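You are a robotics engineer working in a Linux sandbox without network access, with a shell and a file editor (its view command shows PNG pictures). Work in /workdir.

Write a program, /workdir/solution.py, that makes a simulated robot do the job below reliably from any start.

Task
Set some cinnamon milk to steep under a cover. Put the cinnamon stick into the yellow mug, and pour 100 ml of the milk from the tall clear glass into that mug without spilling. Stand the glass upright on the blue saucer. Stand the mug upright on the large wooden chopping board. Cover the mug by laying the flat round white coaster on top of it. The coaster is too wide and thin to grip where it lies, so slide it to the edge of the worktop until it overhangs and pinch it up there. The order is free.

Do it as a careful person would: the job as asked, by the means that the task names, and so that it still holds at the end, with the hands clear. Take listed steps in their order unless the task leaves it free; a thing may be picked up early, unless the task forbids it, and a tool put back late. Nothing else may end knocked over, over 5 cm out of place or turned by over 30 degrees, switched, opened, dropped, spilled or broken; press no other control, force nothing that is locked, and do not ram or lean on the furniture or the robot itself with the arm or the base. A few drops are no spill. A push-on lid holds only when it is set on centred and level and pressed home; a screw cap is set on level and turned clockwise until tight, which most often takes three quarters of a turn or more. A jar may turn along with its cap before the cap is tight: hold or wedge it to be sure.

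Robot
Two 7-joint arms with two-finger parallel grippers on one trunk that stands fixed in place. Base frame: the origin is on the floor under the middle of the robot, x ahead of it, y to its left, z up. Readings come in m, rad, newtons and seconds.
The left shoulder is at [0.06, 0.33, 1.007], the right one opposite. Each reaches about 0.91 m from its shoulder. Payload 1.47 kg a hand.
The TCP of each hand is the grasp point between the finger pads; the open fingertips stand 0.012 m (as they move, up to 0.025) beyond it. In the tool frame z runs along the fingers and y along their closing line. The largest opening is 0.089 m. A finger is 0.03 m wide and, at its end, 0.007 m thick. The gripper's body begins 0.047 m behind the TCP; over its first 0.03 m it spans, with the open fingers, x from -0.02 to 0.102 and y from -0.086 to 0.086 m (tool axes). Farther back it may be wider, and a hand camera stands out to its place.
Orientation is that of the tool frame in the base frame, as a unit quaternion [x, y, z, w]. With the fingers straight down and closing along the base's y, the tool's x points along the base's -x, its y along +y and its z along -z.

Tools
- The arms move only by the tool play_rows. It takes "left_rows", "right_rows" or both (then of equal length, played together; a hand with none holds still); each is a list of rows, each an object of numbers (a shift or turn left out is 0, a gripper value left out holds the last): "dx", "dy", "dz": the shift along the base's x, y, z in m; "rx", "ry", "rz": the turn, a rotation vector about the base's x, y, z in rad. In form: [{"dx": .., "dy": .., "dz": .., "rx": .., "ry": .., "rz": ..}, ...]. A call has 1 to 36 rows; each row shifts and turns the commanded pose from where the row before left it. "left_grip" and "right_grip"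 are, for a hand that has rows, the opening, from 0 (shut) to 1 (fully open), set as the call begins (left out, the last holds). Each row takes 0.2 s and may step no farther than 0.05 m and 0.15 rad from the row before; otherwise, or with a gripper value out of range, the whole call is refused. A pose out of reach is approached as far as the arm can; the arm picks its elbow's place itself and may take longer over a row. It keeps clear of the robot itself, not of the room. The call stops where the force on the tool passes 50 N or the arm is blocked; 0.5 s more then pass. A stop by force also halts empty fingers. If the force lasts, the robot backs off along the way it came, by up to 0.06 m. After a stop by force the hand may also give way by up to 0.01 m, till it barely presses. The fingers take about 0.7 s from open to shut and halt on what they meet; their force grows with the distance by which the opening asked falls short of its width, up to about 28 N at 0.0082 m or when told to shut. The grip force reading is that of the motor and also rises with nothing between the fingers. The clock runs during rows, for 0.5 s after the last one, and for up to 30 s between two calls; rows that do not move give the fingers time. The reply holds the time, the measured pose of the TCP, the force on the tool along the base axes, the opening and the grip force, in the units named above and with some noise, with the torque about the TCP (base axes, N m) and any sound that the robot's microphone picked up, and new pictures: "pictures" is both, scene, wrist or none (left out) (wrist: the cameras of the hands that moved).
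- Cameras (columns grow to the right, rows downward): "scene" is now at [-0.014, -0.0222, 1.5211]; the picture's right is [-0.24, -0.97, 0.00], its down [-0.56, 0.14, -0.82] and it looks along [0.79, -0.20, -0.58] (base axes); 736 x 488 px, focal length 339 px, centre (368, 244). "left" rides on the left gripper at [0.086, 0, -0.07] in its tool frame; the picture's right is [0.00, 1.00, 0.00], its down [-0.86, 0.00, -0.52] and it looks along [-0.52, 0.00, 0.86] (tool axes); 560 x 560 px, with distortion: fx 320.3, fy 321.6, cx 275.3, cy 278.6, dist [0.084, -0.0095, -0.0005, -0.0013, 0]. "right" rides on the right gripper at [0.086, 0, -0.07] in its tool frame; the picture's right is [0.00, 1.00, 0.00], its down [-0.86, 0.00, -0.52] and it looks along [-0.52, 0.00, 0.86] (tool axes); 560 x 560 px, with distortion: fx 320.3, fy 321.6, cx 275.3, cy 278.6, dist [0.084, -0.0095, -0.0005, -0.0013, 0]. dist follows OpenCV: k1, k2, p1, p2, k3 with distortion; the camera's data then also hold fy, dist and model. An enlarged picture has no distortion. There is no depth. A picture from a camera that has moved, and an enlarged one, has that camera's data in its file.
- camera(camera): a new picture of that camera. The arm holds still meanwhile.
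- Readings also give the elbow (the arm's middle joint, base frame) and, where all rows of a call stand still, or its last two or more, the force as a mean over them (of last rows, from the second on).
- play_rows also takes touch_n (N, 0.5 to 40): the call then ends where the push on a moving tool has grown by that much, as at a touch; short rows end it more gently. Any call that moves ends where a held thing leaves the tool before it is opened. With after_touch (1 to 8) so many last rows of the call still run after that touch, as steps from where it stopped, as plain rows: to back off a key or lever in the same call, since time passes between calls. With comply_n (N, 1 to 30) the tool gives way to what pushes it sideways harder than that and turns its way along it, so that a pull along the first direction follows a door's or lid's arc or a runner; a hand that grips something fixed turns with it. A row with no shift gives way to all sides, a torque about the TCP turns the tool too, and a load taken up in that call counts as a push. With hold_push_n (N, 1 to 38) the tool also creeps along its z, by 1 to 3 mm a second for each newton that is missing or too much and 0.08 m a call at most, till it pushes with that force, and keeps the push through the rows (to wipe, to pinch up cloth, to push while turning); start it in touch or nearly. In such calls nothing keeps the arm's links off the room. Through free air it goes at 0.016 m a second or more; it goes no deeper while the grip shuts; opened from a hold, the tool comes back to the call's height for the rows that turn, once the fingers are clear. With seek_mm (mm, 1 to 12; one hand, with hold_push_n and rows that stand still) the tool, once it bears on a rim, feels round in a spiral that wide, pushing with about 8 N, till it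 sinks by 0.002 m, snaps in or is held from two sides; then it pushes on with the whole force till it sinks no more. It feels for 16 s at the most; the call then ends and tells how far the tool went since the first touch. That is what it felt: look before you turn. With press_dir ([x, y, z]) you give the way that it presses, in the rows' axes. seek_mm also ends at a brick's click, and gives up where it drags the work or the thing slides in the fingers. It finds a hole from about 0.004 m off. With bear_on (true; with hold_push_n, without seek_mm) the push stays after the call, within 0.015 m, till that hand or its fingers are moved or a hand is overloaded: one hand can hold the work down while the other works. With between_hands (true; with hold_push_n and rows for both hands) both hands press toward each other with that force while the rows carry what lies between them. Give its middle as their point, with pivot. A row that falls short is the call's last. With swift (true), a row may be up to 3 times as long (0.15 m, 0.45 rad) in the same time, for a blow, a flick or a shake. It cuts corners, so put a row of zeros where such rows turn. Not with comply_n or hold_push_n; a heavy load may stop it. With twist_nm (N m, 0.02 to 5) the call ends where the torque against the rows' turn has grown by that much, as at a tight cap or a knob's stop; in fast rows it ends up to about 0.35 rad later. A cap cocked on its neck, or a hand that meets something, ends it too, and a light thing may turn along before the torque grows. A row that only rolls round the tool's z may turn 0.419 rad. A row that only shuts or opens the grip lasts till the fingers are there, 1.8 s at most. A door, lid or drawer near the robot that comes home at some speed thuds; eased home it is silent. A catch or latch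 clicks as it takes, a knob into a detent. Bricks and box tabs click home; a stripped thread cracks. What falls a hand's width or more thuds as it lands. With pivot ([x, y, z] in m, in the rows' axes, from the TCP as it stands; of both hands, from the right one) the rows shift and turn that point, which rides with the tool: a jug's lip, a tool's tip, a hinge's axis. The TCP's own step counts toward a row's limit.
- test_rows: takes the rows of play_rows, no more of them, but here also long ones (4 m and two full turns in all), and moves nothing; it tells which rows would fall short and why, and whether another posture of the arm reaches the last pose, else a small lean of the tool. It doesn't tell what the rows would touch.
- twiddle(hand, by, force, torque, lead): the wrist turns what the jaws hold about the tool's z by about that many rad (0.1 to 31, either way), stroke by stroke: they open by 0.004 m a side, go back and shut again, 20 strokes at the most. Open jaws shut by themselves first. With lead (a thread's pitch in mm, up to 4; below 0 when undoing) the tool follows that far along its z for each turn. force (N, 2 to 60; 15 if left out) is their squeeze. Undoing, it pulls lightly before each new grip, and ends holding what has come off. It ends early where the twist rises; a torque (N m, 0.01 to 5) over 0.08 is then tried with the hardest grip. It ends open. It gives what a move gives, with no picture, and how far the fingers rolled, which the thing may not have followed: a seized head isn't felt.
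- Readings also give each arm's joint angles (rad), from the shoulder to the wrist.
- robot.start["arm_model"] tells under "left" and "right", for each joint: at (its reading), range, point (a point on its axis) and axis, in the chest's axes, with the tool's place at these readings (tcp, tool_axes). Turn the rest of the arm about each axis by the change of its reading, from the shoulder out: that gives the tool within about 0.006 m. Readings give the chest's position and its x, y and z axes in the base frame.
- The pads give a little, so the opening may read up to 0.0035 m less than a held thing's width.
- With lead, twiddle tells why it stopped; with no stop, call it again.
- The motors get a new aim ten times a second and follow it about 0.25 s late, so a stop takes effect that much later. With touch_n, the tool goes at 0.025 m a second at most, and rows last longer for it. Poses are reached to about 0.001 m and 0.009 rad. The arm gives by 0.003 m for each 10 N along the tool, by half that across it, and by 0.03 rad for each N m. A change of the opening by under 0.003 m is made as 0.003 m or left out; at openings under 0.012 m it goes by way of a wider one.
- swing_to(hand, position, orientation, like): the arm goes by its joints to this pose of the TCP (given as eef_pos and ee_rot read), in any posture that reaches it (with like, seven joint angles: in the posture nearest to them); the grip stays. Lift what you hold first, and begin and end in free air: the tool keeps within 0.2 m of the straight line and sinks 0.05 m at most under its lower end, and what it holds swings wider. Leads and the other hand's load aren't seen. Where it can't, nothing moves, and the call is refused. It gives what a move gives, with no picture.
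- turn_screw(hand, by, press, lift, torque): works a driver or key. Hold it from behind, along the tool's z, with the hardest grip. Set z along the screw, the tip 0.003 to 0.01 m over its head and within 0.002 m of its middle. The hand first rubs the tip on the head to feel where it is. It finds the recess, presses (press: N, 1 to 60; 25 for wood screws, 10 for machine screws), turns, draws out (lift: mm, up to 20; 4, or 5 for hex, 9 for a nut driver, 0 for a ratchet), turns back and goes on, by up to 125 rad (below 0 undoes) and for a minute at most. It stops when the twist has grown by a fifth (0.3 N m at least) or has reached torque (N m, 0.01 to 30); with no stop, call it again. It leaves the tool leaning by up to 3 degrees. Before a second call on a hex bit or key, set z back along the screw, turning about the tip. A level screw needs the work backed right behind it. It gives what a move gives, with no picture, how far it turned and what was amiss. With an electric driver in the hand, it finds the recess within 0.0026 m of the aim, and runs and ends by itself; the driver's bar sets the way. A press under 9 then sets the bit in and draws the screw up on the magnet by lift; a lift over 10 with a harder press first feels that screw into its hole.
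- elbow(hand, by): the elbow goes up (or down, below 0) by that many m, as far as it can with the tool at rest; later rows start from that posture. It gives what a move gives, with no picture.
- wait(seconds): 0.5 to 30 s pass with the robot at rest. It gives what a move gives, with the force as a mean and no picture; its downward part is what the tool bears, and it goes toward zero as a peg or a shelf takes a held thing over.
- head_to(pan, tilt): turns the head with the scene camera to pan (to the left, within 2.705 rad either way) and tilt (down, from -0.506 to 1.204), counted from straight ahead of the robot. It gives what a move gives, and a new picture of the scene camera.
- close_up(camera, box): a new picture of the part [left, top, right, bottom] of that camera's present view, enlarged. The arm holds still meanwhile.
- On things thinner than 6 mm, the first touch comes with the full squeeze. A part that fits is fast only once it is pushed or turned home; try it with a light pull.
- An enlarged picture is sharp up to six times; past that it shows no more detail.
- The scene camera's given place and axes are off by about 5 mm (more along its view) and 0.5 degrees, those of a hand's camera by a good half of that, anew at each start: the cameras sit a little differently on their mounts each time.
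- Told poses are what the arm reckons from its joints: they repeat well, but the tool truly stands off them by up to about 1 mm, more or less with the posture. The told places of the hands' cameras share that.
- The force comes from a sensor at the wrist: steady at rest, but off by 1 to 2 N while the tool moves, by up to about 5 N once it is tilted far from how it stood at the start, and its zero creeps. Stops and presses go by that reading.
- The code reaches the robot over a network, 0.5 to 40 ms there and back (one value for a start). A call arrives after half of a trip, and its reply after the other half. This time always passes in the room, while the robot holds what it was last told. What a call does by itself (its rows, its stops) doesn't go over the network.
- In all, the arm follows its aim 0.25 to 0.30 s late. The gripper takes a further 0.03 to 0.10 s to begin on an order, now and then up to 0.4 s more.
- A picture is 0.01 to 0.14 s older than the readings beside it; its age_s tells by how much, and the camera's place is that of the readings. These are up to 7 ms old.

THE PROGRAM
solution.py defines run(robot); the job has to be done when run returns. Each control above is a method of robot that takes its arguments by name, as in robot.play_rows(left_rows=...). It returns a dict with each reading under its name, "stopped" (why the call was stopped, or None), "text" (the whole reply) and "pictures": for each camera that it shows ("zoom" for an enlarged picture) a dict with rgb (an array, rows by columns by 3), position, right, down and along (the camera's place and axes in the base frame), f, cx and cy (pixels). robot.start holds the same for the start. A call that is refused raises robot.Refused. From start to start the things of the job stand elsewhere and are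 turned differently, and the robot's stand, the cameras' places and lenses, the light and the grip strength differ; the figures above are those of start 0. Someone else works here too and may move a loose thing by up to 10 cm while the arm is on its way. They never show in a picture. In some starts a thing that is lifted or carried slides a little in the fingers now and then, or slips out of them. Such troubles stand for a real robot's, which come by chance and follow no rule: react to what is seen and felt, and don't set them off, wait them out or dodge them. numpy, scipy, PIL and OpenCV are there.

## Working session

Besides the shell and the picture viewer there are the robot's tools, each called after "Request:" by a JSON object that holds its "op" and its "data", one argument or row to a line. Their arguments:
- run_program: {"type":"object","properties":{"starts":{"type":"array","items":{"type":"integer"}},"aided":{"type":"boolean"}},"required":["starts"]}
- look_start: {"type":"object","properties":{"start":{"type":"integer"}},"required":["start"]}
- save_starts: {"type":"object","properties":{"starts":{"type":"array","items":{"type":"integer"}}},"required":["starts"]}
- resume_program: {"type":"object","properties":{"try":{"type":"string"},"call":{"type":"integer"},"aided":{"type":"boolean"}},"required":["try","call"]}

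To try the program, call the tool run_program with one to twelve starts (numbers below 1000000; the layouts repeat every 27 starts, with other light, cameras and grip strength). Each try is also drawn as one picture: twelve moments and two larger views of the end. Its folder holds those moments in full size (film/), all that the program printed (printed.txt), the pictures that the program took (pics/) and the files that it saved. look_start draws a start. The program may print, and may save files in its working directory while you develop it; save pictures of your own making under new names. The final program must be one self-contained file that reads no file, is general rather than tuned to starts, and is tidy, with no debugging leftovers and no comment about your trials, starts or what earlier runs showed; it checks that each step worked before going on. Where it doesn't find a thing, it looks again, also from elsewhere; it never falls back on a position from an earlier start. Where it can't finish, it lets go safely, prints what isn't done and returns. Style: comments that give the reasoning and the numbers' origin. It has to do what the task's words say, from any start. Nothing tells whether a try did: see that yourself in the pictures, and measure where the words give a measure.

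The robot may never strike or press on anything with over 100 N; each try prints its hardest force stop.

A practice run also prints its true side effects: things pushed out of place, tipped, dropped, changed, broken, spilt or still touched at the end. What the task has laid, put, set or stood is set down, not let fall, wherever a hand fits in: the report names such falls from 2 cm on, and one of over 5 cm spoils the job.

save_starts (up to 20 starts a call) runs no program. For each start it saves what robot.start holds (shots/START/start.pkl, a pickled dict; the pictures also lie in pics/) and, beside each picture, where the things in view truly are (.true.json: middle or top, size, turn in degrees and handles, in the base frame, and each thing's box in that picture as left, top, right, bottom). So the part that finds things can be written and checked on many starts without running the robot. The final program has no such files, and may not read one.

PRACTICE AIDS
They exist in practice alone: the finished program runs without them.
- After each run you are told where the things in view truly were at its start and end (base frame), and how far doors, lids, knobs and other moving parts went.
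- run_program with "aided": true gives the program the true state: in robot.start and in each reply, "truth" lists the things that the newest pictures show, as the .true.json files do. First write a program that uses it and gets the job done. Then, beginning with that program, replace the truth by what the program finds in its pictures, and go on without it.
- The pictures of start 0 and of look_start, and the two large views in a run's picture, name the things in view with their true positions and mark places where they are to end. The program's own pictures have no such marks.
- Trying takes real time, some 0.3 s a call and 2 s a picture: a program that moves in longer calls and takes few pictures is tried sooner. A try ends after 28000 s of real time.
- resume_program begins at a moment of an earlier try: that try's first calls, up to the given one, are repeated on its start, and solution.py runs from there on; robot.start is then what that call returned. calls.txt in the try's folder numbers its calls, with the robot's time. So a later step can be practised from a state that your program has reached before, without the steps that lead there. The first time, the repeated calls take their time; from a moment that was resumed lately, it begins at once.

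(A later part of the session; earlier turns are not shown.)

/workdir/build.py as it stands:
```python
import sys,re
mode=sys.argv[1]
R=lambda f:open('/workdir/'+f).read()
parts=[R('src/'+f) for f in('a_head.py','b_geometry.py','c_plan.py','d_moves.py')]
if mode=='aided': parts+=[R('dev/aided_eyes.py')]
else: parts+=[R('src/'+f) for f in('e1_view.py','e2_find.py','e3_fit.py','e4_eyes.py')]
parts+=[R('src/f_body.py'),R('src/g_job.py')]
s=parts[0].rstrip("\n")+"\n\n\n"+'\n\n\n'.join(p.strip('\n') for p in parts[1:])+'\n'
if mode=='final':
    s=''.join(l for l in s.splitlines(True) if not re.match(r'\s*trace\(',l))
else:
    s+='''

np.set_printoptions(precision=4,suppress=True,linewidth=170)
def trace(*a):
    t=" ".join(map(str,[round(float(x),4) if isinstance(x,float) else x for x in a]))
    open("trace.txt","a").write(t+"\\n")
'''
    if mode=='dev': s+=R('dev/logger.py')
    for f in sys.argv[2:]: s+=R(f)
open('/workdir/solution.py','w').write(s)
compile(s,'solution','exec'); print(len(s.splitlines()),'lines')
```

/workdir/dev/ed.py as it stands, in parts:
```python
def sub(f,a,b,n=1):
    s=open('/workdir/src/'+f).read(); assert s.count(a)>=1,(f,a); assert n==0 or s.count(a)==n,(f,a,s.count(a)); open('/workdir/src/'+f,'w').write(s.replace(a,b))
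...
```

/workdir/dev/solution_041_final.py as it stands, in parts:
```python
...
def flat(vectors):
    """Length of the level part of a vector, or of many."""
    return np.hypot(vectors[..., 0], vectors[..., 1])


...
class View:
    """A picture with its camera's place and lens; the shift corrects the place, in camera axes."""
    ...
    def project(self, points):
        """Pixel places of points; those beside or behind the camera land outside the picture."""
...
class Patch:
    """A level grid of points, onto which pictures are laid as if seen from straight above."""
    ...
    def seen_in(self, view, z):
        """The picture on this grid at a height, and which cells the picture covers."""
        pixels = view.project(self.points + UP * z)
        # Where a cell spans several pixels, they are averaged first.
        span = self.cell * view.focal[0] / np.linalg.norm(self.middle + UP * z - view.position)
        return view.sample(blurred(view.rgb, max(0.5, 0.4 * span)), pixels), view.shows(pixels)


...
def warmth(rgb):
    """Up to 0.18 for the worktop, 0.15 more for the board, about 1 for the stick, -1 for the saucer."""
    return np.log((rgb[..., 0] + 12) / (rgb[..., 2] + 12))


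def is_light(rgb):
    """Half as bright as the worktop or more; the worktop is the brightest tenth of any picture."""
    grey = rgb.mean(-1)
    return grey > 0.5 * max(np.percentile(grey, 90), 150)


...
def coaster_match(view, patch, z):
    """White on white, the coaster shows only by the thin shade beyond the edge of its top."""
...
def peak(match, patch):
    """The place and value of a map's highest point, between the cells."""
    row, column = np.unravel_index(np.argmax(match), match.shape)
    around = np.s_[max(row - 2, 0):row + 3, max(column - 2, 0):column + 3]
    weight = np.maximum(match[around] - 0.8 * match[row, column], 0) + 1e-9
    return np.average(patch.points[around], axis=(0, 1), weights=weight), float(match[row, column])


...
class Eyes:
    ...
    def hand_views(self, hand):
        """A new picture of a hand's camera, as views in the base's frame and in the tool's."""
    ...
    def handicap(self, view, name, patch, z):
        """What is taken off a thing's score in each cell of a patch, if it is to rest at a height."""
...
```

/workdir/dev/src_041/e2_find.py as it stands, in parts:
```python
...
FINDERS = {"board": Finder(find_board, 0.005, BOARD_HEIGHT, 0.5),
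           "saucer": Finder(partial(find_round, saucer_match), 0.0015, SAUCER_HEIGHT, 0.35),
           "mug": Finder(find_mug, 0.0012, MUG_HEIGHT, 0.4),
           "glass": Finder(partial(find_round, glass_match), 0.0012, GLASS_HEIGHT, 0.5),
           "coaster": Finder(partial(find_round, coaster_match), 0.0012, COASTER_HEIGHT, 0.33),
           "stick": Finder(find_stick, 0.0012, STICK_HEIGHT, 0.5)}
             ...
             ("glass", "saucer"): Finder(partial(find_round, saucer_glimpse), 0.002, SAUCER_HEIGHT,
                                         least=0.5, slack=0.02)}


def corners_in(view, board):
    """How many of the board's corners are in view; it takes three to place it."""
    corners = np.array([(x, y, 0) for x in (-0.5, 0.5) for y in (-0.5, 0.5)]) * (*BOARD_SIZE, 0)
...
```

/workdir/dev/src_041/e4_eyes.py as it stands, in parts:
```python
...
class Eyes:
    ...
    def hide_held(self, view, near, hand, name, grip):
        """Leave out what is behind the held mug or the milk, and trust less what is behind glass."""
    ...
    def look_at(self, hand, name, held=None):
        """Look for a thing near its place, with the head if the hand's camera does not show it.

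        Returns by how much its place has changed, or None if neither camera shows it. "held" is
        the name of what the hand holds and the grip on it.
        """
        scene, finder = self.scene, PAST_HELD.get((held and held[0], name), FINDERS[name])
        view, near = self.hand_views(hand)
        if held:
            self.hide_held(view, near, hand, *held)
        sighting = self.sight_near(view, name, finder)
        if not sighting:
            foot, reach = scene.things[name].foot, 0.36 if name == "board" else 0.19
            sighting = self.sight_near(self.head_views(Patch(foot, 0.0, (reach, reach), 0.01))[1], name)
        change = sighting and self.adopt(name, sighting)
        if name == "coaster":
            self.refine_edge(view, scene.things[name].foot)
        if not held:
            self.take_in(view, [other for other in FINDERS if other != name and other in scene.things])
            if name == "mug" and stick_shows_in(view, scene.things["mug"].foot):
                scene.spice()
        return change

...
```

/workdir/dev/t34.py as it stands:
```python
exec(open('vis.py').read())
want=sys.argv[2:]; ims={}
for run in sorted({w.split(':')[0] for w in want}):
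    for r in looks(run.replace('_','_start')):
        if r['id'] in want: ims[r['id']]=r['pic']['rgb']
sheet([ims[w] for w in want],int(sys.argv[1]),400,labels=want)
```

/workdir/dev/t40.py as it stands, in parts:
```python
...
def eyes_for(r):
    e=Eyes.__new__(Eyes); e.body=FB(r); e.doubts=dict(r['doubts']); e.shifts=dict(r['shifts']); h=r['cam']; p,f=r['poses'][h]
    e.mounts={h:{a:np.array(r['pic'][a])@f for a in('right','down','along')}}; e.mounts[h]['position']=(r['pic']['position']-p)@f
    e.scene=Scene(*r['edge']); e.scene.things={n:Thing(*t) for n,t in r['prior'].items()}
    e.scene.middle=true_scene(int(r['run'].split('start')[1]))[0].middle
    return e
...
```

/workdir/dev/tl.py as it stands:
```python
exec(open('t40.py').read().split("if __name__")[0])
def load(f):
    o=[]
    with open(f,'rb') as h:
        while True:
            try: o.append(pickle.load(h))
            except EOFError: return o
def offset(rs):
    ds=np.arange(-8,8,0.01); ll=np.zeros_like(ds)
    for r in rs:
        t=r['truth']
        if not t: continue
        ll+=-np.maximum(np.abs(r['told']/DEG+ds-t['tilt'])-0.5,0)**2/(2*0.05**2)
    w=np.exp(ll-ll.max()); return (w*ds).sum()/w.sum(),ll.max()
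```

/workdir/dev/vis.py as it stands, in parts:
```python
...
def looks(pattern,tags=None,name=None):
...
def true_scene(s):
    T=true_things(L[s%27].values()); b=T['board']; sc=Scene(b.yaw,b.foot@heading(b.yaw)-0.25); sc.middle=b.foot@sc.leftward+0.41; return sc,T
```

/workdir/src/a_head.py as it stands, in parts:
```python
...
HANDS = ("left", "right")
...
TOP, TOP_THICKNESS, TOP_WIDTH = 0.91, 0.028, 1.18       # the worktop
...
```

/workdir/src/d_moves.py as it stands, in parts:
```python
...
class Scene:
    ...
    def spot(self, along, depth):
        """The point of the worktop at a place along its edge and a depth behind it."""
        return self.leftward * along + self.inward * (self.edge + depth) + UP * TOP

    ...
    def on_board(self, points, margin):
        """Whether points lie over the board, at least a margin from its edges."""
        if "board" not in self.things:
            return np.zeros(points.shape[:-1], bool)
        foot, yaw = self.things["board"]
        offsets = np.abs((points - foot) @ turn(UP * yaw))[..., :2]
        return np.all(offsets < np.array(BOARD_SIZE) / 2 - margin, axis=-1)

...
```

View /workdir/v/a.png

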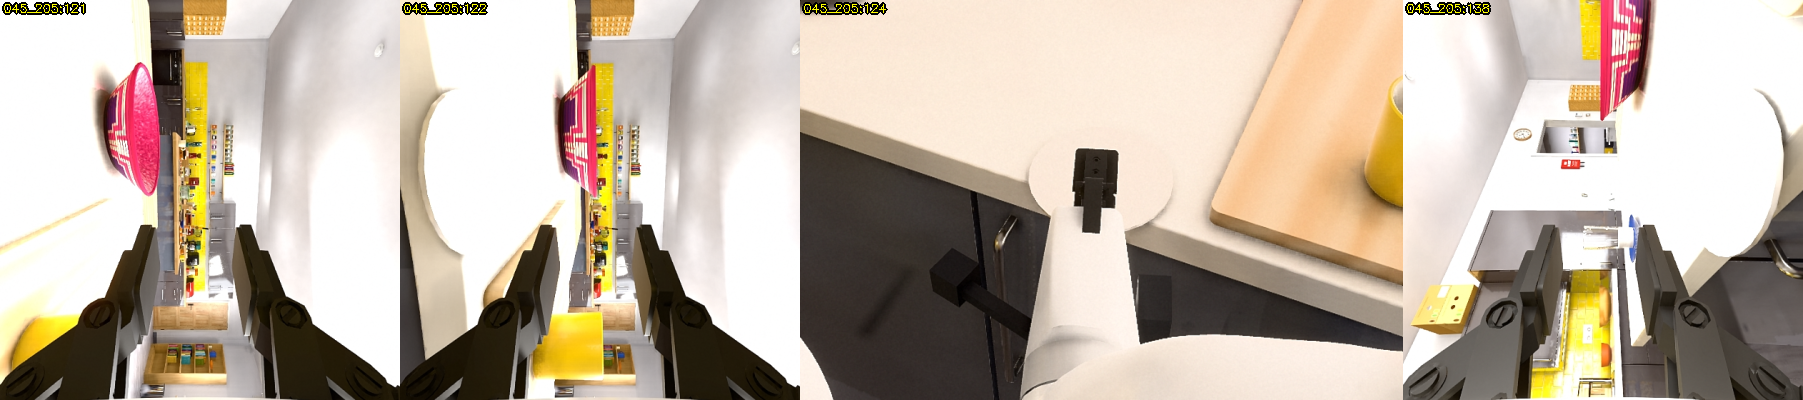

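```bash
cd /workdir/dev; export OMP_NUM_THREADS=1; cat > t90.py <<'E'
exec(open('tl.py').read())
rows=[]
for pat in sys.argv[1:]:
  for r in looks(pat,('look_at',)):
    if r['cam'] not in HANDS or 'find' not in r['stack'] or not({'cover_mug','slide_coaster'}&set(r['stack'])) or 'coaster' not in r['T']: continue
    e=eyes_for(r); view,near=e.hand_views(r['cam']); sc=e.scene; T=r['T']['coaster'].foot
    patch=Patch(sc.things['coaster'].foot,sc.facing,(0.19,0.19),0.0012)
    m=coaster_match(view,patch,TOP)-e.handicap(view,'coaster',patch,TOP); d=flat(patch.points-T)
    p,s=peak(np.where(d<0.012,m,-1),patch); pf,f=peak(np.where(d>0.02,m,-1),patch)
    print(r['id'],'cover' if 'cover_mug' in r['stack'] else 'slide','true %.2f err %.1f false %.2f at %.0f'%(s,flat(p-T)*1000,f,flat(pf-T)*1000),flush=True)
E
(python t90.py '03[6-9]*' > /tmp/a1.txt &  python t90.py '04[02345]*' > /tmp/a2.txt; wait); cat /tmp/a1.txt /tmp/a2.txt > /tmp/a.txt; for k in cover slide; do grep -c $k /tmp/a.txt; grep $k /tmp/a.txt | sort -k4 -n | head -8; echo; grep $k /tmp/a.txt | sort -k8 -n | tail -6; echo;  grep $k /tmp/a.txt | sort -k6 -n | tail -3; echo; done
```

```text
97
045_205:122 cover true 0.31 err 1.1 false 0.12 at 31
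036_119:58 cover true 0.35 err 1.0 false 0.13 at 32
039_155:44 cover true 0.35 err 3.0 false 0.14 at 26
038_150:47 cover true 0.36 err 3.7 false 0.14 at 51
042_172:44 cover true 0.36 err 1.9 false 0.12 at 21
043_177:85 cover true 0.36 err 7.3 false 0.15 at 27
043_178:76 cover true 0.36 err 1.0 false 0.15 at 26
043_179:64 cover true 0.36 err 2.3 false 0.13 at 39

039_159:44 cover true 0.46 err 7.5 false 0.18 at 28
044_191:79 cover true 0.44 err 0.9 false 0.18 at 21
042_170:44 cover true 0.38 err 1.4 false 0.19 at 49
044_188:83 cover true 0.44 err 1.1 false 0.19 at 23
044_193:65 cover true 0.42 err 5.7 false 0.19 at 31
044_184:64 cover true 0.48 err 4.5 false 0.20 at 21

039_159:44 cover true 0.46 err 7.5 false 0.18 at 28
045_197:64 cover true 0.43 err 7.6 false 0.16 at 40
039_157:47 cover true 0.51 err 8.4 false 0.16 at 24

98
043_182:47 slide true 0.14 err 1.0 false 0.22 at 73
043_178:68 slide true 0.27 err 3.1 false 0.17 at 30
036_122:68 slide true 0.36 err 0.4 false 0.15 at 88
044_195:59 slide true 0.38 err 4.3 false 0.16 at 132
038_143:41 slide true 0.39 err 1.4 false 0.13 at 96
045_196:46 slide true 0.39 err 1.0 false 0.19 at 31
044_195:72 slide true 0.40 err 3.6 false 0.18 at 133
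038_129:45 slide true 0.42 err 5.5 false 0.16 at 131

037_135:72 slide true 0.72 err 1.3 false 0.21 at 138
039_158:43 slide true 0.62 err 4.8 false 0.22 at 132
043_182:47 slide true 0.14 err 1.0 false 0.22 at 73
044_185:40 slide true 0.59 err 4.0 false 0.22 at 133
044_189:40 slide true 0.69 err 2.3 false 0.22 at 140
042_162:41 slide true 0.59 err 3.7 false 0.24 at 136

039_158:43 slide true 0.62 err 4.8 false 0.22 at 132
036_129:47 slide true 0.58 err 4.9 false 0.12 at 99
038_129:45 slide true 0.42 err 5.5 false 0.16 at 131
```

```bash
cd /workdir/dev; cat > e93.py <<'E'
from ed import *
sub('e2_find.py','''                                         least=0.5, slack=0.02)}
''','''                                         least=0.5, slack=0.02)}

# To a level camera little but the coaster's overhang shows; that scores 0.3 or more, all else 0.2.
GRAZED_COASTER = FINDERS["coaster"]._replace(least=0.25)
''')
sub('e4_eyes.py','''            self.hide_held(view, near, hand, *held)
        sighting''','''            self.hide_held(view, near, hand, *held)
        elif name == "coaster" and view.axes[2, 2] > -0.5:
            finder = GRAZED_COASTER
        sighting''')
E
PYTHONPATH=. python e93.py; cat > t91.py <<'E'
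exec(open('tl.py').read())
for r in looks('045*',('look_at',)):
    if r['cam'] in HANDS and 'find' in r['stack'] and {'cover_mug','slide_coaster'}&set(r['stack']): print('cover_mug' in r['stack'],round(r['pic']['along'][2],2),end=' | ')
E
python t91.py; cd ..; python build.py dev
```

```text
False -0.85 | True 0.01 | False -0.86 | True 0.0 | False -0.86 | True 0.0 | False -0.86 | True 0.0 | False -0.86 | True 0.01 | False -0.85 | True 0.0 | False -0.86 | True 0.0 | False -0.86 | True -0.0 | False -0.86 | True -0.0 | False -0.86 | True -0.0 | True -0.0 | False -0.86 | True 0.01 | False -0.86 | True 0.0 | 2451 lines
```

Request:
{"op": "run_program", "data": {
  "starts": [208,209,210,211,212,213,214,215,216,217,218,219],
  "aided": true
}}

```text
start 208: the program ran to its end; ended at 388 s after 195 calls; force stops 0; side effects: none; picture: runs/046_start208/film.png
truly, at the start (base frame, m): cinnamon stick middle [0.677, 0.446, 0.915], turned -91.0 degrees; yellow mug middle [0.726, 0.274, 0.956], turned -103.0 degrees; tall glass middle [0.617, 0.465, 0.98], turned -113.0 degrees; saucer middle [0.614, 0.627, 0.919], turned -109.0 degrees; large chopping board top [0.715, -0.035, 0.928], turned 0.0 degrees; coaster middle [0.553, 0.232, 0.913], turned -152.0 degrees
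truly, at the end (base frame, m): yellow mug middle [0.575, -0.035, 0.974], turned 176.0 degrees; tall glass middle [0.616, 0.629, 0.986], turned -121.0 degrees; saucer middle [0.614, 0.627, 0.919], turned -109.0 degrees; large chopping board top [0.715, -0.035, 0.928], turned 0.0 degrees; coaster middle [0.591, -0.033, 1.024], turned 144.0 degrees
truly, parts that move: island cupboard door turns from 0 (shut) to 105 (open) degrees: 0 at the start, 0 to 0 on the way, 0 at the end
Done: 100 ml of milk steep under the coaster.

start 209: the program ran to its end; ended at 585 s after 286 calls; force stops 0; side effects: none; picture: runs/046_start209/film.png
truly, at the start (base frame, m): cinnamon stick middle [0.56, 0.326, 0.915], turned -172.0 degrees; yellow mug middle [0.779, 0.2, 0.956], turned 0.0 degrees; tall glass middle [0.696, 0.549, 0.98], turned -180.0 degrees; saucer middle [0.555, 0.484, 0.919], turned -51.0 degrees; large chopping board top [0.715, -0.085, 0.928], turned 0.0 degrees; coaster middle [0.613, 0.187, 0.913], turned -144.0 degrees
truly, at the end (base frame, m): yellow mug middle [0.635, -0.04, 0.974], turned -14.0 degrees; tall glass middle [0.556, 0.482, 0.986], turned 85.0 degrees; saucer middle [0.555, 0.484, 0.919], turned -51.0 degrees; coaster middle [0.617, -0.032, 1.024], turned -172.0 degrees
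truly, parts that move: island top drawer slides from 0 (shut) to 430 (open) mm: 0 at the start, 0 to 0 on the way, 0 at the end; island cupboard door turns from 0 (shut) to 105 (open) degrees: 0 at the start, 0 to 0 on the way, 0 at the end
Trouble: the glass has slid in the fingers.
Done: 96 ml of milk steep under the coaster.

start 210: the program ran to its end; ended at 524 s after 237 calls; force stops 0; side effects: none; picture: runs/046_start210/film.png
truly, at the start (base frame, m): cinnamon stick middle [0.535, -0.081, 0.915], turned -32.0 degrees; yellow mug middle [0.779, -0.3, 0.956], turned 0.0 degrees; tall glass middle [0.631, -0.097, 0.98], turned -19.0 degrees; saucer middle [0.701, 0.116, 0.919], turned 94.0 degrees; large chopping board top [0.715, -0.585, 0.928], turned 0.0 degrees; coaster middle [0.601, -0.281, 0.913], turned -120.0 degrees
truly, at the end (base frame, m): yellow mug middle [0.669, -0.574, 0.974], turned 0.0 degrees; tall glass middle [0.7, 0.113, 0.986], turned -16.0 degrees; saucer middle [0.701, 0.116, 0.919], turned 94.0 degrees; large chopping board top [0.715, -0.585, 0.928], turned 0.0 degrees; coaster middle [0.65, -0.573, 1.024], turned -170.0 degrees
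truly, parts that move: island top drawer slides from 0 (shut) to 430 (open) mm: 0 at the start, 0 to 0 on the way, 0 at the end
Done: 105 ml of milk steep under the coaster.

start 211: the program ran to its end; ended at 674 s after 348 calls; force stops 0; side effects: none; picture: runs/046_start211/film.png
truly, at the start (base frame, m): cinnamon stick middle [0.507, 0.486, 0.915], turned -163.0 degrees; yellow mug middle [0.779, 0.25, 0.956], turned 0.0 degrees; tall glass middle [0.661, 0.624, 0.98], turned -150.0 degrees; saucer middle [0.675, 0.48, 0.919], turned -156.0 degrees; large chopping board top [0.715, -0.035, 0.928], turned 0.0 degrees; coaster middle [0.566, 0.226, 0.913], turned -71.0 degrees
truly, at the end (base frame, m): yellow mug middle [0.633, 0.003, 0.974], turned -33.0 degrees; tall glass middle [0.676, 0.479, 0.986], turned 119.0 degrees; saucer middle [0.675, 0.48, 0.919], turned -156.0 degrees; coaster middle [0.61, 0.015, 1.024], turned -88.0 degrees
truly, parts that move: island top drawer slides from 0 (shut) to 430 (open) mm: 0 at the start, 0 to 0 on the way, 0 at the end; island cupboard door turns from 0 (shut) to 105 (open) degrees: 0 at the start, 0 to 0 on the way, 0 at the end
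Trouble: the glass has slid in the fingers.
Trouble: the glass has slid in the fingers.
Done: 96 ml of milk steep under the coaster.

start 212: the program ran to its end; ended at 525 s after 249 calls; force stops 0; side effects: none; picture: runs/046_start212/film.png
truly, at the start (base frame, m): cinnamon stick middle [0.662, -0.195, 0.915], turned 4.0 degrees; yellow mug middle [0.779, -0.3, 0.956], turned 0.0 degrees; tall glass middle [0.565, 0.0, 0.98], turned 101.0 degrees; saucer middle [0.631, 0.138, 0.919], turned -149.0 degrees; large chopping board top [0.715, -0.585, 0.928], turned 0.0 degrees; coaster middle [0.526, -0.297, 0.913], turned -174.0 degrees
truly, at the end (base frame, m): yellow mug middle [0.678, -0.545, 0.974], turned 0.0 degrees; tall glass middle [0.63, 0.137, 0.986], turned 97.0 degrees; saucer middle [0.631, 0.138, 0.919], turned -149.0 degrees; large chopping board top [0.715, -0.585, 0.928], turned 0.0 degrees; coaster middle [0.66, -0.547, 1.024], turned 144.0 degrees
truly, parts that move: island top drawer slides from 0 (shut) to 430 (open) mm: 0 at the start, 0 to 0 on the way, 0 at the end
Done: 98 ml of milk steep under the coaster.

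start 213: the program ran to its end; ended at 433 s after 211 calls; force stops 0; side effects: none; picture: runs/046_start213/film.png
truly, at the start (base frame, m): cinnamon stick middle [0.566, 0.253, 0.915], turned 2.0 degrees; yellow mug middle [0.711, 0.154, 0.956], turned 88.0 degrees; tall glass middle [0.733, 0.456, 0.98], turned 118.0 degrees; saucer middle [0.557, 0.421, 0.919], turned -131.0 degrees; large chopping board top [0.715, -0.135, 0.928], turned 0.0 degrees; coaster middle [0.557, 0.139, 0.913], turned -10.0 degrees
truly, at the end (base frame, m): yellow mug middle [0.613, -0.072, 0.974], turned 88.0 degrees; tall glass middle [0.557, 0.419, 0.986], turned 40.0 degrees; saucer middle [0.557, 0.421, 0.919], turned -131.0 degrees; large chopping board top [0.715, -0.135, 0.928], turned 0.0 degrees; coaster middle [0.609, -0.089, 1.024], turned -28.0 degrees
truly, parts that move: island top drawer slides from 0 (shut) to 430 (open) mm: 0 at the start, 0 to 0 on the way, 0 at the end; island cupboard door turns from 0 (shut) to 105 (open) degrees: 0 at the start, 0 to 0 on the way, 0 at the end
Done: 96 ml of milk steep under the coaster.

start 214: the program ran to its end; ended at 428 s after 217 calls; force stops 0; side effects: none; picture: runs/046_start214/film.png
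truly, at the start (base frame, m): cinnamon stick middle [0.609, 0.313, 0.915], turned 140.0 degrees; yellow mug middle [0.779, 0.2, 0.956], turned 0.0 degrees; tall glass middle [0.718, 0.375, 0.98], turned -118.0 degrees; saucer middle [0.642, 0.522, 0.919], turned 117.0 degrees; large chopping board top [0.715, -0.085, 0.928], turned 0.0 degrees; coaster middle [0.545, 0.197, 0.913], turned 90.0 degrees
truly, at the end (base frame, m): yellow mug middle [0.638, -0.024, 0.974], turned -1.0 degrees; tall glass middle [0.642, 0.522, 0.986], turned -169.0 degrees; saucer middle [0.642, 0.522, 0.919], turned 117.0 degrees; coaster middle [0.619, -0.023, 1.024], turned 69.0 degrees
truly, parts that move: island top drawer slides from 0 (shut) to 430 (open) mm: 0 at the start, 0 to 0 on the way, 0 at the end; island cupboard door turns from 0 (shut) to 105 (open) degrees: 0 at the start, 0 to 0 on the way, 0 at the end
Done: 102 ml of milk steep under the coaster.

start 215: the program ran to its end; ended at 377 s after 181 calls; force stops 0; side effects: none; picture: runs/046_start215/film.png
truly, at the start (base frame, m): cinnamon stick middle [0.488, 0.246, 0.915], turned 21.0 degrees; yellow mug middle [0.708, 0.327, 0.956], turned -45.0 degrees; tall glass middle [0.557, 0.672, 0.98], turned 44.0 degrees; saucer middle [0.431, 0.361, 0.919], turned -47.0 degrees; large chopping board top [0.919, 0.092, 0.928], turned 45.0 degrees; coaster middle [0.618, 0.174, 0.913], turned -16.0 degrees
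truly, at the end (base frame, m): yellow mug middle [0.831, 0.041, 0.974], turned -45.0 degrees; tall glass middle [0.433, 0.361, 0.986], turned -22.0 degrees; saucer middle [0.431, 0.361, 0.919], turned -47.0 degrees; large chopping board top [0.919, 0.092, 0.928], turned 45.0 degrees; coaster middle [0.816, 0.057, 1.024], turned -71.0 degrees
truly, parts that move: island top drawer slides from 0 (shut) to 430 (open) mm: 0 at the start, 0 to 0 on the way, 0 at the end; island cupboard door turns from 0 (shut) to 105 (open) degrees: 0 at the start, 0 to 0 on the way, 0 at the end
Done: 100 ml of milk steep under the coaster.

start 216: the program ran to its end; ended at 607 s after 305 calls; force stops 0; side effects: none; picture: runs/046_start216/film.png
truly, at the start (base frame, m): cinnamon stick middle [0.726, -0.132, 0.915], turned 39.0 degrees; yellow mug middle [0.73, -0.339, 0.956], turned 99.0 degrees; tall glass middle [0.78, 0.113, 0.98], turned 17.0 degrees; saucer middle [0.555, 0.144, 0.919], turned -108.0 degrees; large chopping board top [0.715, -0.585, 0.928], turned 0.0 degrees; coaster middle [0.536, -0.153, 0.913], turned 73.0 degrees
truly, at the end (base frame, m): yellow mug middle [0.654, -0.566, 0.974], turned 99.0 degrees; tall glass middle [0.555, 0.145, 0.986], turned 50.0 degrees; saucer middle [0.555, 0.144, 0.919], turned -108.0 degrees; large chopping board top [0.715, -0.585, 0.928], turned 0.0 degrees; coaster middle [0.655, -0.581, 1.024], turned 40.0 degrees
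truly, parts that move: island top drawer slides from 0 (shut) to 430 (open) mm: 0 at the start, 0 to 0 on the way, 0 at the end
Trouble: the jaws shut to 0.000 m, which is not the stick.
Trouble: the glass has slid in the fingers.
Done: 96 ml of milk steep under the coaster.

start 217: the program ran to its end; ended at 558 s after 279 calls; force stops 0; side effects: none; picture: runs/046_start217/film.png
truly, at the start (base frame, m): cinnamon stick middle [0.564, 0.344, 0.915], turned 24.0 degrees; yellow mug middle [0.732, 0.154, 0.956], turned 84.0 degrees; tall glass middle [0.712, 0.396, 0.98], turned 106.0 degrees; saucer middle [0.544, 0.568, 0.919], turned -177.0 degrees; large chopping board top [0.715, -0.085, 0.928], turned 0.0 degrees; coaster middle [0.59, 0.194, 0.913], turned -78.0 degrees; large chopping board middle [0.715, -0.085, 0.919], turned 0.0 degrees
truly, at the end (base frame, m): yellow mug middle [0.617, -0.022, 0.974], turned 85.0 degrees; tall glass middle [0.544, 0.57, 0.986], turned 138.0 degrees; saucer middle [0.544, 0.568, 0.919], turned -177.0 degrees; large chopping board top [0.715, -0.085, 0.928], turned 0.0 degrees; coaster middle [0.611, -0.038, 1.024], turned -91.0 degrees
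truly, parts that move: island top drawer slides from 0 (shut) to 430 (open) mm: 0 at the start, 0 to 0 on the way, 0 at the end; island cupboard door turns from 0 (shut) to 105 (open) degrees: 0 at the start, 0 to 0 on the way, 0 at the end
Trouble: the glass has slid in the fingers.
Trouble: the glass has slid in the fingers.
Done: 95 ml of milk steep under the coaster.

start 218: the program ran to its end; ended at 403 s after 193 calls; force stops 0; side effects: none; picture: runs/046_start218/film.png
truly, at the start (base frame, m): cinnamon stick middle [0.746, 0.281, 0.915], turned -75.0 degrees; yellow mug middle [0.779, 0.15, 0.956], turned 0.0 degrees; tall glass middle [0.697, 0.536, 0.98], turned 164.0 degrees; saucer middle [0.641, 0.365, 0.919], turned 89.0 degrees; large chopping board top [0.715, -0.135, 0.928], turned 0.0 degrees; coaster middle [0.602, 0.123, 0.913], turned 85.0 degrees
truly, at the end (base frame, m): yellow mug middle [0.629, -0.089, 0.974], turned -20.0 degrees; tall glass middle [0.643, 0.364, 0.986], turned 100.0 degrees; saucer middle [0.641, 0.365, 0.919], turned 89.0 degrees; coaster middle [0.609, -0.08, 1.024], turned 81.0 degrees
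truly, parts that move: island top drawer slides from 0 (shut) to 430 (open) mm: 0 at the start, 0 to 0 on the way, 0 at the end; island cupboard door turns from 0 (shut) to 105 (open) degrees: 0 at the start, 0 to 0 on the way, 0 at the end
Done: 96 ml of milk steep under the coaster.

start 219: the program ran to its end; ended at 405 s after 209 calls; force stops 0; side effects: none; picture: runs/046_start219/film.png
truly, at the start (base frame, m): cinnamon stick middle [0.532, 0.188, 0.915], turned -111.0 degrees; yellow mug middle [0.779, 0.25, 0.956], turned 0.0 degrees; tall glass middle [0.713, 0.637, 0.98], turned -170.0 degrees; saucer middle [0.533, 0.497, 0.919], turned -92.0 degrees; large chopping board top [0.715, -0.035, 0.928], turned 0.0 degrees; coaster middle [0.638, 0.257, 0.913], turned 89.0 degrees
truly, at the end (base frame, m): yellow mug middle [0.633, 0.006, 0.974], turned -33.0 degrees; tall glass middle [0.535, 0.496, 0.986], turned 121.0 degrees; saucer middle [0.533, 0.497, 0.919], turned -92.0 degrees; coaster middle [0.617, 0.016, 1.024], turned 74.0 degrees
truly, parts that move: island cupboard door turns from 0 (shut) to 105 (open) degrees: 0 at the start, 0 to 0 on the way, 0 at the end
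Not done: the mug is not on the board.
```

```bash
cd /workdir/dev; grep -n "board\|STEP\|END\|middle\|edge" ../runs/046_start219/trace.txt | cut -c1-200; tail -70 ../runs/046_start219/trace.txt | grep PIC; grep -n "def on_board" -A10 ../src/d_moves.py
```

```text
1:edge -1.0 0.4643 0.5078
10:middle 0.41
11:  sight board 0.9763 0.0253 [ 0.7239 -0.0378  0.    ] 0.91
12:  sight board 0.9117 0.0249 [ 0.7235 -0.0377  0.    ] 0.91
13:  sight board 0.8218 0.0247 [ 0.7137 -0.0374  0.    ] 0.91
14:  sight board 0.8803 0.0248 [ 0.7042 -0.0371  0.    ] 0.91
39:  sight board 0.3896 0.0042 [0.8014 0.3989 0.    ] 0.91
48:  sight board 0.0563 0.0051 [ 0.7237 -0.0296  0.    ] 0.91
57:  sight board 0.9252 0.0038 [ 0.7188 -0.0344  0.    ] 0.91
62:  sight board 0.8124 0.0052 [ 0.7185 -0.0337  0.    ] 0.91
67:STEP mug_to_board 48.1
69:PIC 14 left advance/mug_to_board/pick_vessel/reach/look_round/hand_views t=62.2
70:  sight board 0.6504 0.0065 [ 0.7191 -0.0344  0.    ] 0.91
72:PIC 15 left advance/mug_to_board/pick_vessel/reach/find/look_at/hand_views t=67.3
74:PIC 16 scene advance/mug_to_board/pick_vessel/reach/find/look_at/head_views t=68.8
75:PIC 17 zoom advance/mug_to_board/pick_vessel/reach/find/look_at t=68.8
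79:PIC 18 left advance/mug_to_board/pick_vessel/regard/seat/hand_views t=77.2
81:PIC 19 left advance/mug_to_board/pick_vessel/secure/regard/seat/hand_views t=78.5
84:PIC 20 left advance/mug_to_board/deliver/convey/secure/regard/seat/hand_views t=91.5
86:PIC 21 left advance/mug_to_board/deliver/moved/look_at/hand_views t=91.5
87:  sight board 0.7899 0.0031 [ 0.7185 -0.0404  0.    ] 0.91
89:PIC 22 left advance/mug_to_board/deliver/stand/leave/find/look_at/hand_views t=100.4
91:PIC 23 scene advance/mug_to_board/deliver/stand/leave/find/look_at/head_views t=101.8
92:PIC 24 zoom advance/mug_to_board/deliver/stand/leave/find/look_at t=101.8
94:  sight board 0.8842 0.0043 [ 0.7187 -0.0396  0.    ] 0.91
95:STEP stick_to_mug 104.2
109:  sight board 0.682 0.0049 [ 0.7442 -0.0247  0.    ] 0.91
113:  sight board 0.939 0.0045 [ 0.7185 -0.034   0.    ] 0.91
116:STEP pour_milk 147.6
161:  sight board 0.7819 0.0187 [ 0.7137 -0.0335  0.    ] 0.91
166:STEP slide_coaster 263.2
172:  edge 0.4703 0.1139
178:  sight board 0.6669 0.0074 [ 0.7186 -0.0333  0.    ] 0.91
182:STEP cover_mug 296.2
200:middle 0.41
201:  sight board 0.7964 0.0253 [ 0.7249 -0.0377  0.    ] 0.91
202:  sight board 0.7669 0.0248 [ 0.7198 -0.0376  0.    ] 0.91
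203:  sight board 0.759 0.0247 [ 0.7146 -0.0374  0.    ] 0.91
204:  sight board 0.7576 0.0249 [ 0.7095 -0.0371  0.    ] 0.91
228:  sight board 0.7141 0.0038 [ 0.7193 -0.0353  0.    ] 0.91
235:  sight board -0.0012 0.0074 [ 0.7198 -0.0332  0.    ] 0.91
240:  sight board 0.4168 0.0046 [0.6949 0.5355 0.    ] 0.91
245:  sight board 0.476 0.0038 [0.7843 0.5113 0.    ] 0.91
249:  sight board 0.534 0.0075 [ 0.7147 -0.0342  0.    ] 0.91
254:  sight board 0.6964 0.0038 [ 0.7147 -0.0316  0.    ] 0.91
257:  sight board 0.7547 0.0042 [0.6971 0.7011 0.    ] 0.91
260:  sight board 0.6325 0.0043 [0.7864 0.6285 0.    ] 0.91
261:END 405.5 cpu 52.2989 {'board': [0.7864, 0.6285, 0.91], 'saucer': [0.5344, 0.4965, 0.91], 'mug': [0.6177, 0.0168, 0.928], 'glass': [0.5348, 0.4965, 0.915], 'coaster': [0.6179, 0.0165, 1.02]}
PIC 58 scene survey/survey/head_views t=343.0
PIC 59 zoom survey/survey t=343.0
PIC 60 scene survey/survey/head_views t=344.4
PIC 61 zoom survey/survey t=344.4
PIC 62 scene survey/survey/head_views t=345.9
PIC 63 zoom survey/survey t=345.9
PIC 64 scene survey/survey/head_views t=347.3
PIC 65 zoom survey/survey t=347.3
PIC 66 scene survey/survey t=355.3
PIC 67 right survey/look_out/look_round/hand_views t=359.5
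PIC 68 right survey/look_out/look_round/hand_views t=367.1
PIC 69 left survey/look_out/look_round/hand_views t=376.5
PIC 70 left survey/look_out/look_round/hand_views t=380.3
PIC 71 left survey/look_out/look_round/hand_views t=383.7
PIC 72 right survey/look_out/look_round/hand_views t=392.4
PIC 73 left survey/look_out/look_round/hand_views t=399.6
PIC 74 left survey/look_out/look_round/hand_views t=403.4
117:    def on_board(self, points, margin):
118-        """Whether points lie over the board, at least a margin from its edges."""
119-        if "board" not in self.things:
120-            return np.zeros(points.shape[:-1], bool)
121-        foot, yaw = self.things["board"]
122-        offsets = np.abs((points - foot) @ turn(UP * yaw))[..., :2]
123-        return np.all(offsets < np.array(BOARD_SIZE) / 2 - margin, axis=-1)
124-
125-    def ground(self, name, points):
126-        """The heights at which a thing rests if its middle is over these points."""
127-        heights = TOP + BOARD_HEIGHT * (self.on_board(points, 0.0) & (name != "board"))
```

```bash
cd /workdir/dev; export OMP_NUM_THREADS=1; sed -n 226,261p ../runs/046_start219/trace.txt | cut -c1-120; python t34.py 4 046_219:10 046_219:67 046_219:69 046_219:70 046_219:71 046_219:72 046_219:73 046_219:74
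```

```text
begin right 0.0779 [-0.8011 -0.6724  0.9799  2.1334  1.1768  0.631  -0.7926] 1
PIC 67 right survey/look_out/look_round/hand_views t=359.5
  sight board 0.7141 0.0038 [ 0.7193 -0.0353  0.    ] 0.91
  sight saucer -0.08 0.0035 [ 0.4577 -0.2066  0.    ] 0.91
  sight mug -0.0005 0.0032 [0.6183 0.0169 0.    ] 0.928
  sight glass 0.1594 0.0102 [0.8605 0.2912 0.    ] 0.91
  sight coaster 0.7575 0.0031 [0.6179 0.0165 0.    ] 1.02
begin right 0.0816 [ 0.8147  0.5212  0.3288  1.2274 -0.3057  0.4641  0.1719] 1
PIC 68 right survey/look_out/look_round/hand_views t=367.1
  sight board -0.0012 0.0074 [ 0.7198 -0.0332  0.    ] 0.91
  sight saucer 0.7968 0.0038 [0.5314 0.4962 0.    ] 0.91
  sight glass 0.7848 0.0035 [0.5333 0.4979 0.    ] 0.915
begin left 0.0785 [-0.6544 -0.8609  0.2245  2.5687  0.4303  0.4823 -0.3143] 1
PIC 69 left survey/look_out/look_round/hand_views t=376.5
  sight board 0.4168 0.0046 [0.6949 0.5355 0.    ] 0.91
  sight saucer 0.74 0.0034 [0.5304 0.4984 0.    ] 0.91
  sight glass 0.7996 0.0027 [0.533  0.4965 0.    ] 0.915
begin left 0.0905 [-1.4004  0.0882  0.8489  1.7189  0.8479  0.8119 -1.2453] 1
PIC 70 left survey/look_out/look_round/hand_views t=380.3
  sight board 0.476 0.0038 [0.7843 0.5113 0.    ] 0.91
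  sight saucer 0.5004 0.0035 [0.5322 0.4995 0.    ] 0.91
begin left 0.0793 [-0.9596 -0.6864  0.2995  2.3018  1.1504  1.4015 -1.5323] 1
PIC 71 left survey/look_out/look_round/hand_views t=383.7
  sight board 0.534 0.0075 [ 0.7147 -0.0342  0.    ] 0.91
  sight mug -0.0 0.0066 [0.6177 0.0168 0.    ] 0.928
  sight coaster 0.6195 0.0065 [0.6139 0.0222 0.    ] 1.02
begin right 0.0586 [-0.0228  0.6233  1.0007  1.2985 -0.9148  0.5792  0.4922] 1
PIC 72 right survey/look_out/look_round/hand_views t=392.4
  sight board 0.6964 0.0038 [ 0.7147 -0.0316  0.    ] 0.91
begin left 0.0646 [-2.0951 -0.7516  1.0424  2.0911  1.2846  0.7239 -0.8326] 1
PIC 73 left survey/look_out/look_round/hand_views t=399.6
  sight board 0.7547 0.0042 [0.6971 0.7011 0.    ] 0.91
begin left 0.1005 [-0.882   0.5017  0.069   1.1383  0.7837  0.8905 -1.093 ] 1
PIC 74 left survey/look_out/look_round/hand_views t=403.4
  sight board 0.6325 0.0043 [0.7864 0.6285 0.    ] 0.91
END 405.5 cpu 52.2989 {'board': [0.7864, 0.6285, 0.91], 'saucer': [0.5344, 0.4965, 0.91], 'mug': [0.6177, 0.0168, 0.928]
```

View /workdir/v/a.png

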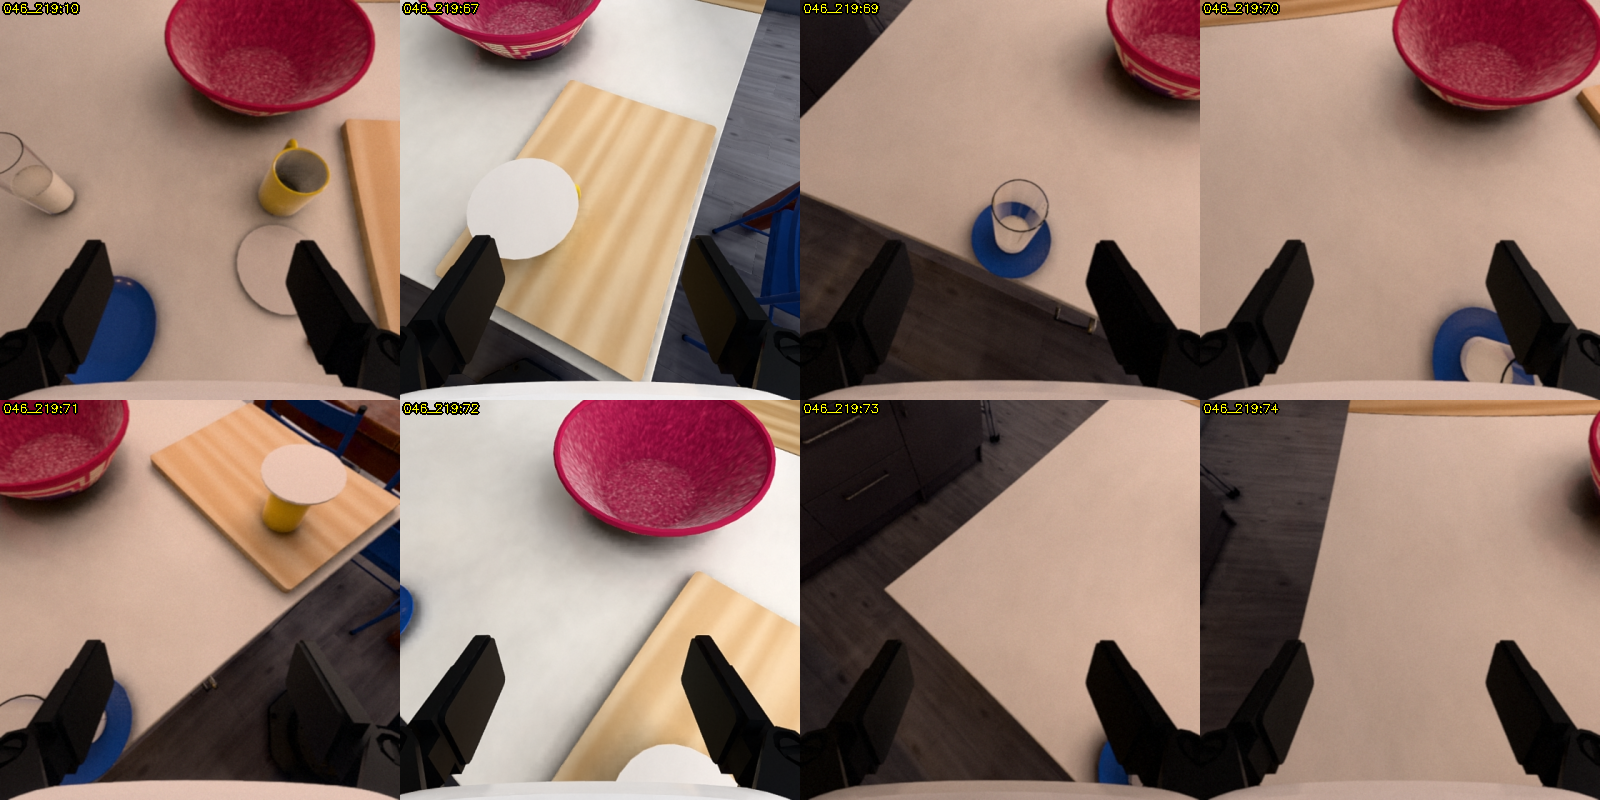

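```bash
cd /workdir/dev; export OMP_NUM_THREADS=1; ls ../shots | wc -l; cat > t92.py <<'E'
exec(open('tl.py').read())
import collections
out=[]
for pat in sys.argv[2:]:
  for r in looks(pat,('look_round','survey')):
    if 'survey' not in r['stack'] or r['time']>70: continue
    sc,T=true_scene(int(r['run'].split('start')[1]))
    if r['cam'] in HANDS:
        e=eyes_for(r); e.shifts={h:(1.0,s[1]) for h,s in e.shifts.items()}; view,near=e.hand_views(r['cam'])
        row=int(near.project(np.array([0.03,0,-0.045]))[1]); body=np.median(view.rgb[545:557,230:330].reshape(-1,3),0)
    elif r['cam']=='scene': view=View(r['pic']); body=np.full(3,np.nan); row=0
    else: continue
    patch=Patch(sc.spot(sc.middle,0.2),sc.facing,(0.18,0.56),0.01); rgb,cov=patch.seen_in(view,TOP); sc.things=T
    k=cov&~sc.on_board(patch.points,-0.03)&is_light(rgb)
    kb=cov&sc.on_board(patch.points,0.03)&is_light(rgb)
    if k.sum()<200: continue
    out.append((r['id'],r['cam'],row,body,np.median(rgb[k],0),np.median(rgb[kb],0) if kb.sum()>100 else np.full(3,np.nan),np.percentile(warmth(rgb[k]),[20,80,95])))
pickle.dump(out,open(sys.argv[1],'wb'))
E
(python t92.py /tmp/c1.pkl '03[3-9]*' &  python t92.py /tmp/c2.pkl '04[023456]*'; wait); cat > t93.py <<'E'
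exec(open('vis.py').read())
import collections
o=pickle.load(open('/tmp/c1.pkl','rb'))+pickle.load(open('/tmp/c2.pkl','rb'))
for cams in (HANDS,('scene',)):
    a=[x for x in o if x[1] in cams]; B,W,D=(np.array([x[i] for x in a]) for i in (3,4,5))
    P=lambda v:np.nanpercentile(v,[0,1,10,50,90,99,100]).round(3)
    print(cams,len(a),'row',P([x[2] for x in a]))
    for f in (warmth,redness):
        print(f.__name__,'top',P(f(W))); print('   body',P(f(B))); print('   top-body',P(f(W)-f(B))); print('   board-top',P(f(D)-f(W)))
    print('bright body',P(B.max(1)),'top',P(W.max(1)))
    g=collections.defaultdict(list)
    for x in a: g[x[0].split(':')[0],x[1]].append((warmth(x[4]),warmth(x[3])))
    print('within camera std',np.sqrt(np.mean([np.var(v,0,ddof=1) for v in g.values() if len(v)>1],0)))
    for x in sorted(a,key=lambda x:-warmth(x[4]))[:6]: print(x[0],x[1],x[3],x[4],warmth(x[4]).round(3),x[6])
E
python t93.py 2>&1 | grep -v Warn
```

```text
30
  return _nanquantile_unchecked(
('left', 'right') 631 row [467.  479.6 499.  513.  549.  588.7 599. ]
warmth top [-0.102 -0.04   0.017  0.094  0.163  0.233  0.287]
   body [-1.361 -0.887 -0.02   0.034  0.135  0.28   0.459]
   top-body [-0.316 -0.213 -0.01   0.05   0.128  1.021  1.427]
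   board-top [0.06  0.084 0.161 0.22  0.272 0.307 0.356]
redness top [-0.066 -0.023  0.001  0.04   0.077  0.111  0.168]
   body [-0.693 -0.335 -0.004  0.017  0.083  0.151  0.198]
   top-body [-0.146 -0.125 -0.036  0.015  0.048  0.401  0.718]
   board-top [-0.     0.     0.063  0.094  0.115  0.126  0.142]
bright body [ 21.   32.4  81.  238.  255.  255.  255. ] top [174.106 182.939 210.486 237.049 254.365 254.716 254.779]
within camera std [0.0425 0.0947]
046_219:10 left [202. 173. 160.] [175.6639 146.6521 128.8144] 0.287 [0.2783 0.3057 0.4252]
034_118:12 right [255. 255. 255.] [247.6914 226.0139 186.8211] 0.267 [0.1289 0.5833 1.0404]
034_113:12 right [60. 54. 54.] [217.5197 195.5727 164.1147] 0.265 [0.1738 0.8521 1.5055]
045_201:10 left [255. 244. 226.] [249.2635 220.5143 193.5612] 0.24 [0.2249 0.2643 0.5377]
043_180:12 right [89. 80. 79.] [242.6878 217.654  188.9719] 0.237 [0.1012 0.6543 0.8901]
045_201:12 right [251. 245. 238.] [217.779 195.379 169.649] 0.235 [0.1673 0.713  1.1524]
('scene',) 716 row [0. 0. 0. 0. 0. 0. 0.]
warmth top [-0.075 -0.039  0.014  0.073  0.135  0.182  0.193]
   body [nan nan nan nan nan nan nan]
   top-body [nan nan nan nan nan nan nan]
   board-top [0.079 0.155 0.192 0.232 0.294 0.319 0.338]
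redness top [-0.058 -0.038  0.001  0.03   0.064  0.09   0.099]
   body [nan nan nan nan nan nan nan]
   top-body [nan nan nan nan nan nan nan]
   board-top [0.003 0.014 0.077 0.099 0.12  0.13  0.139]
bright body [nan nan nan nan nan nan nan] top [187.964 204.082 221.061 240.9   254.301 254.675 254.707]
within camera std [0.0109    nan]
045_200:7 scene [nan nan nan] [246.8743 222.5064 201.5286] 0.193 [0.1835 0.2108 0.293 ]
045_200:9 scene [nan nan nan] [249.2505 225.0419 204.2135] 0.189 [0.1805 0.2085 0.2857]
042_162:1 scene [nan nan nan] [243.7285 221.7943 199.7512] 0.189 [0.1815 0.209  0.526 ]
042_162:7 scene [nan nan nan] [233.8425 213.3137 192.0842] 0.186 [0.1816 0.1945 0.2229]
042_162:3 scene [nan nan nan] [242.3132 221.2031 199.1716] 0.186 [0.181  0.2013 0.3295]
042_162:9 scene [nan nan nan] [241.9526 220.9895 198.9801] 0.185 [0.1809 0.2009 0.3306]
```

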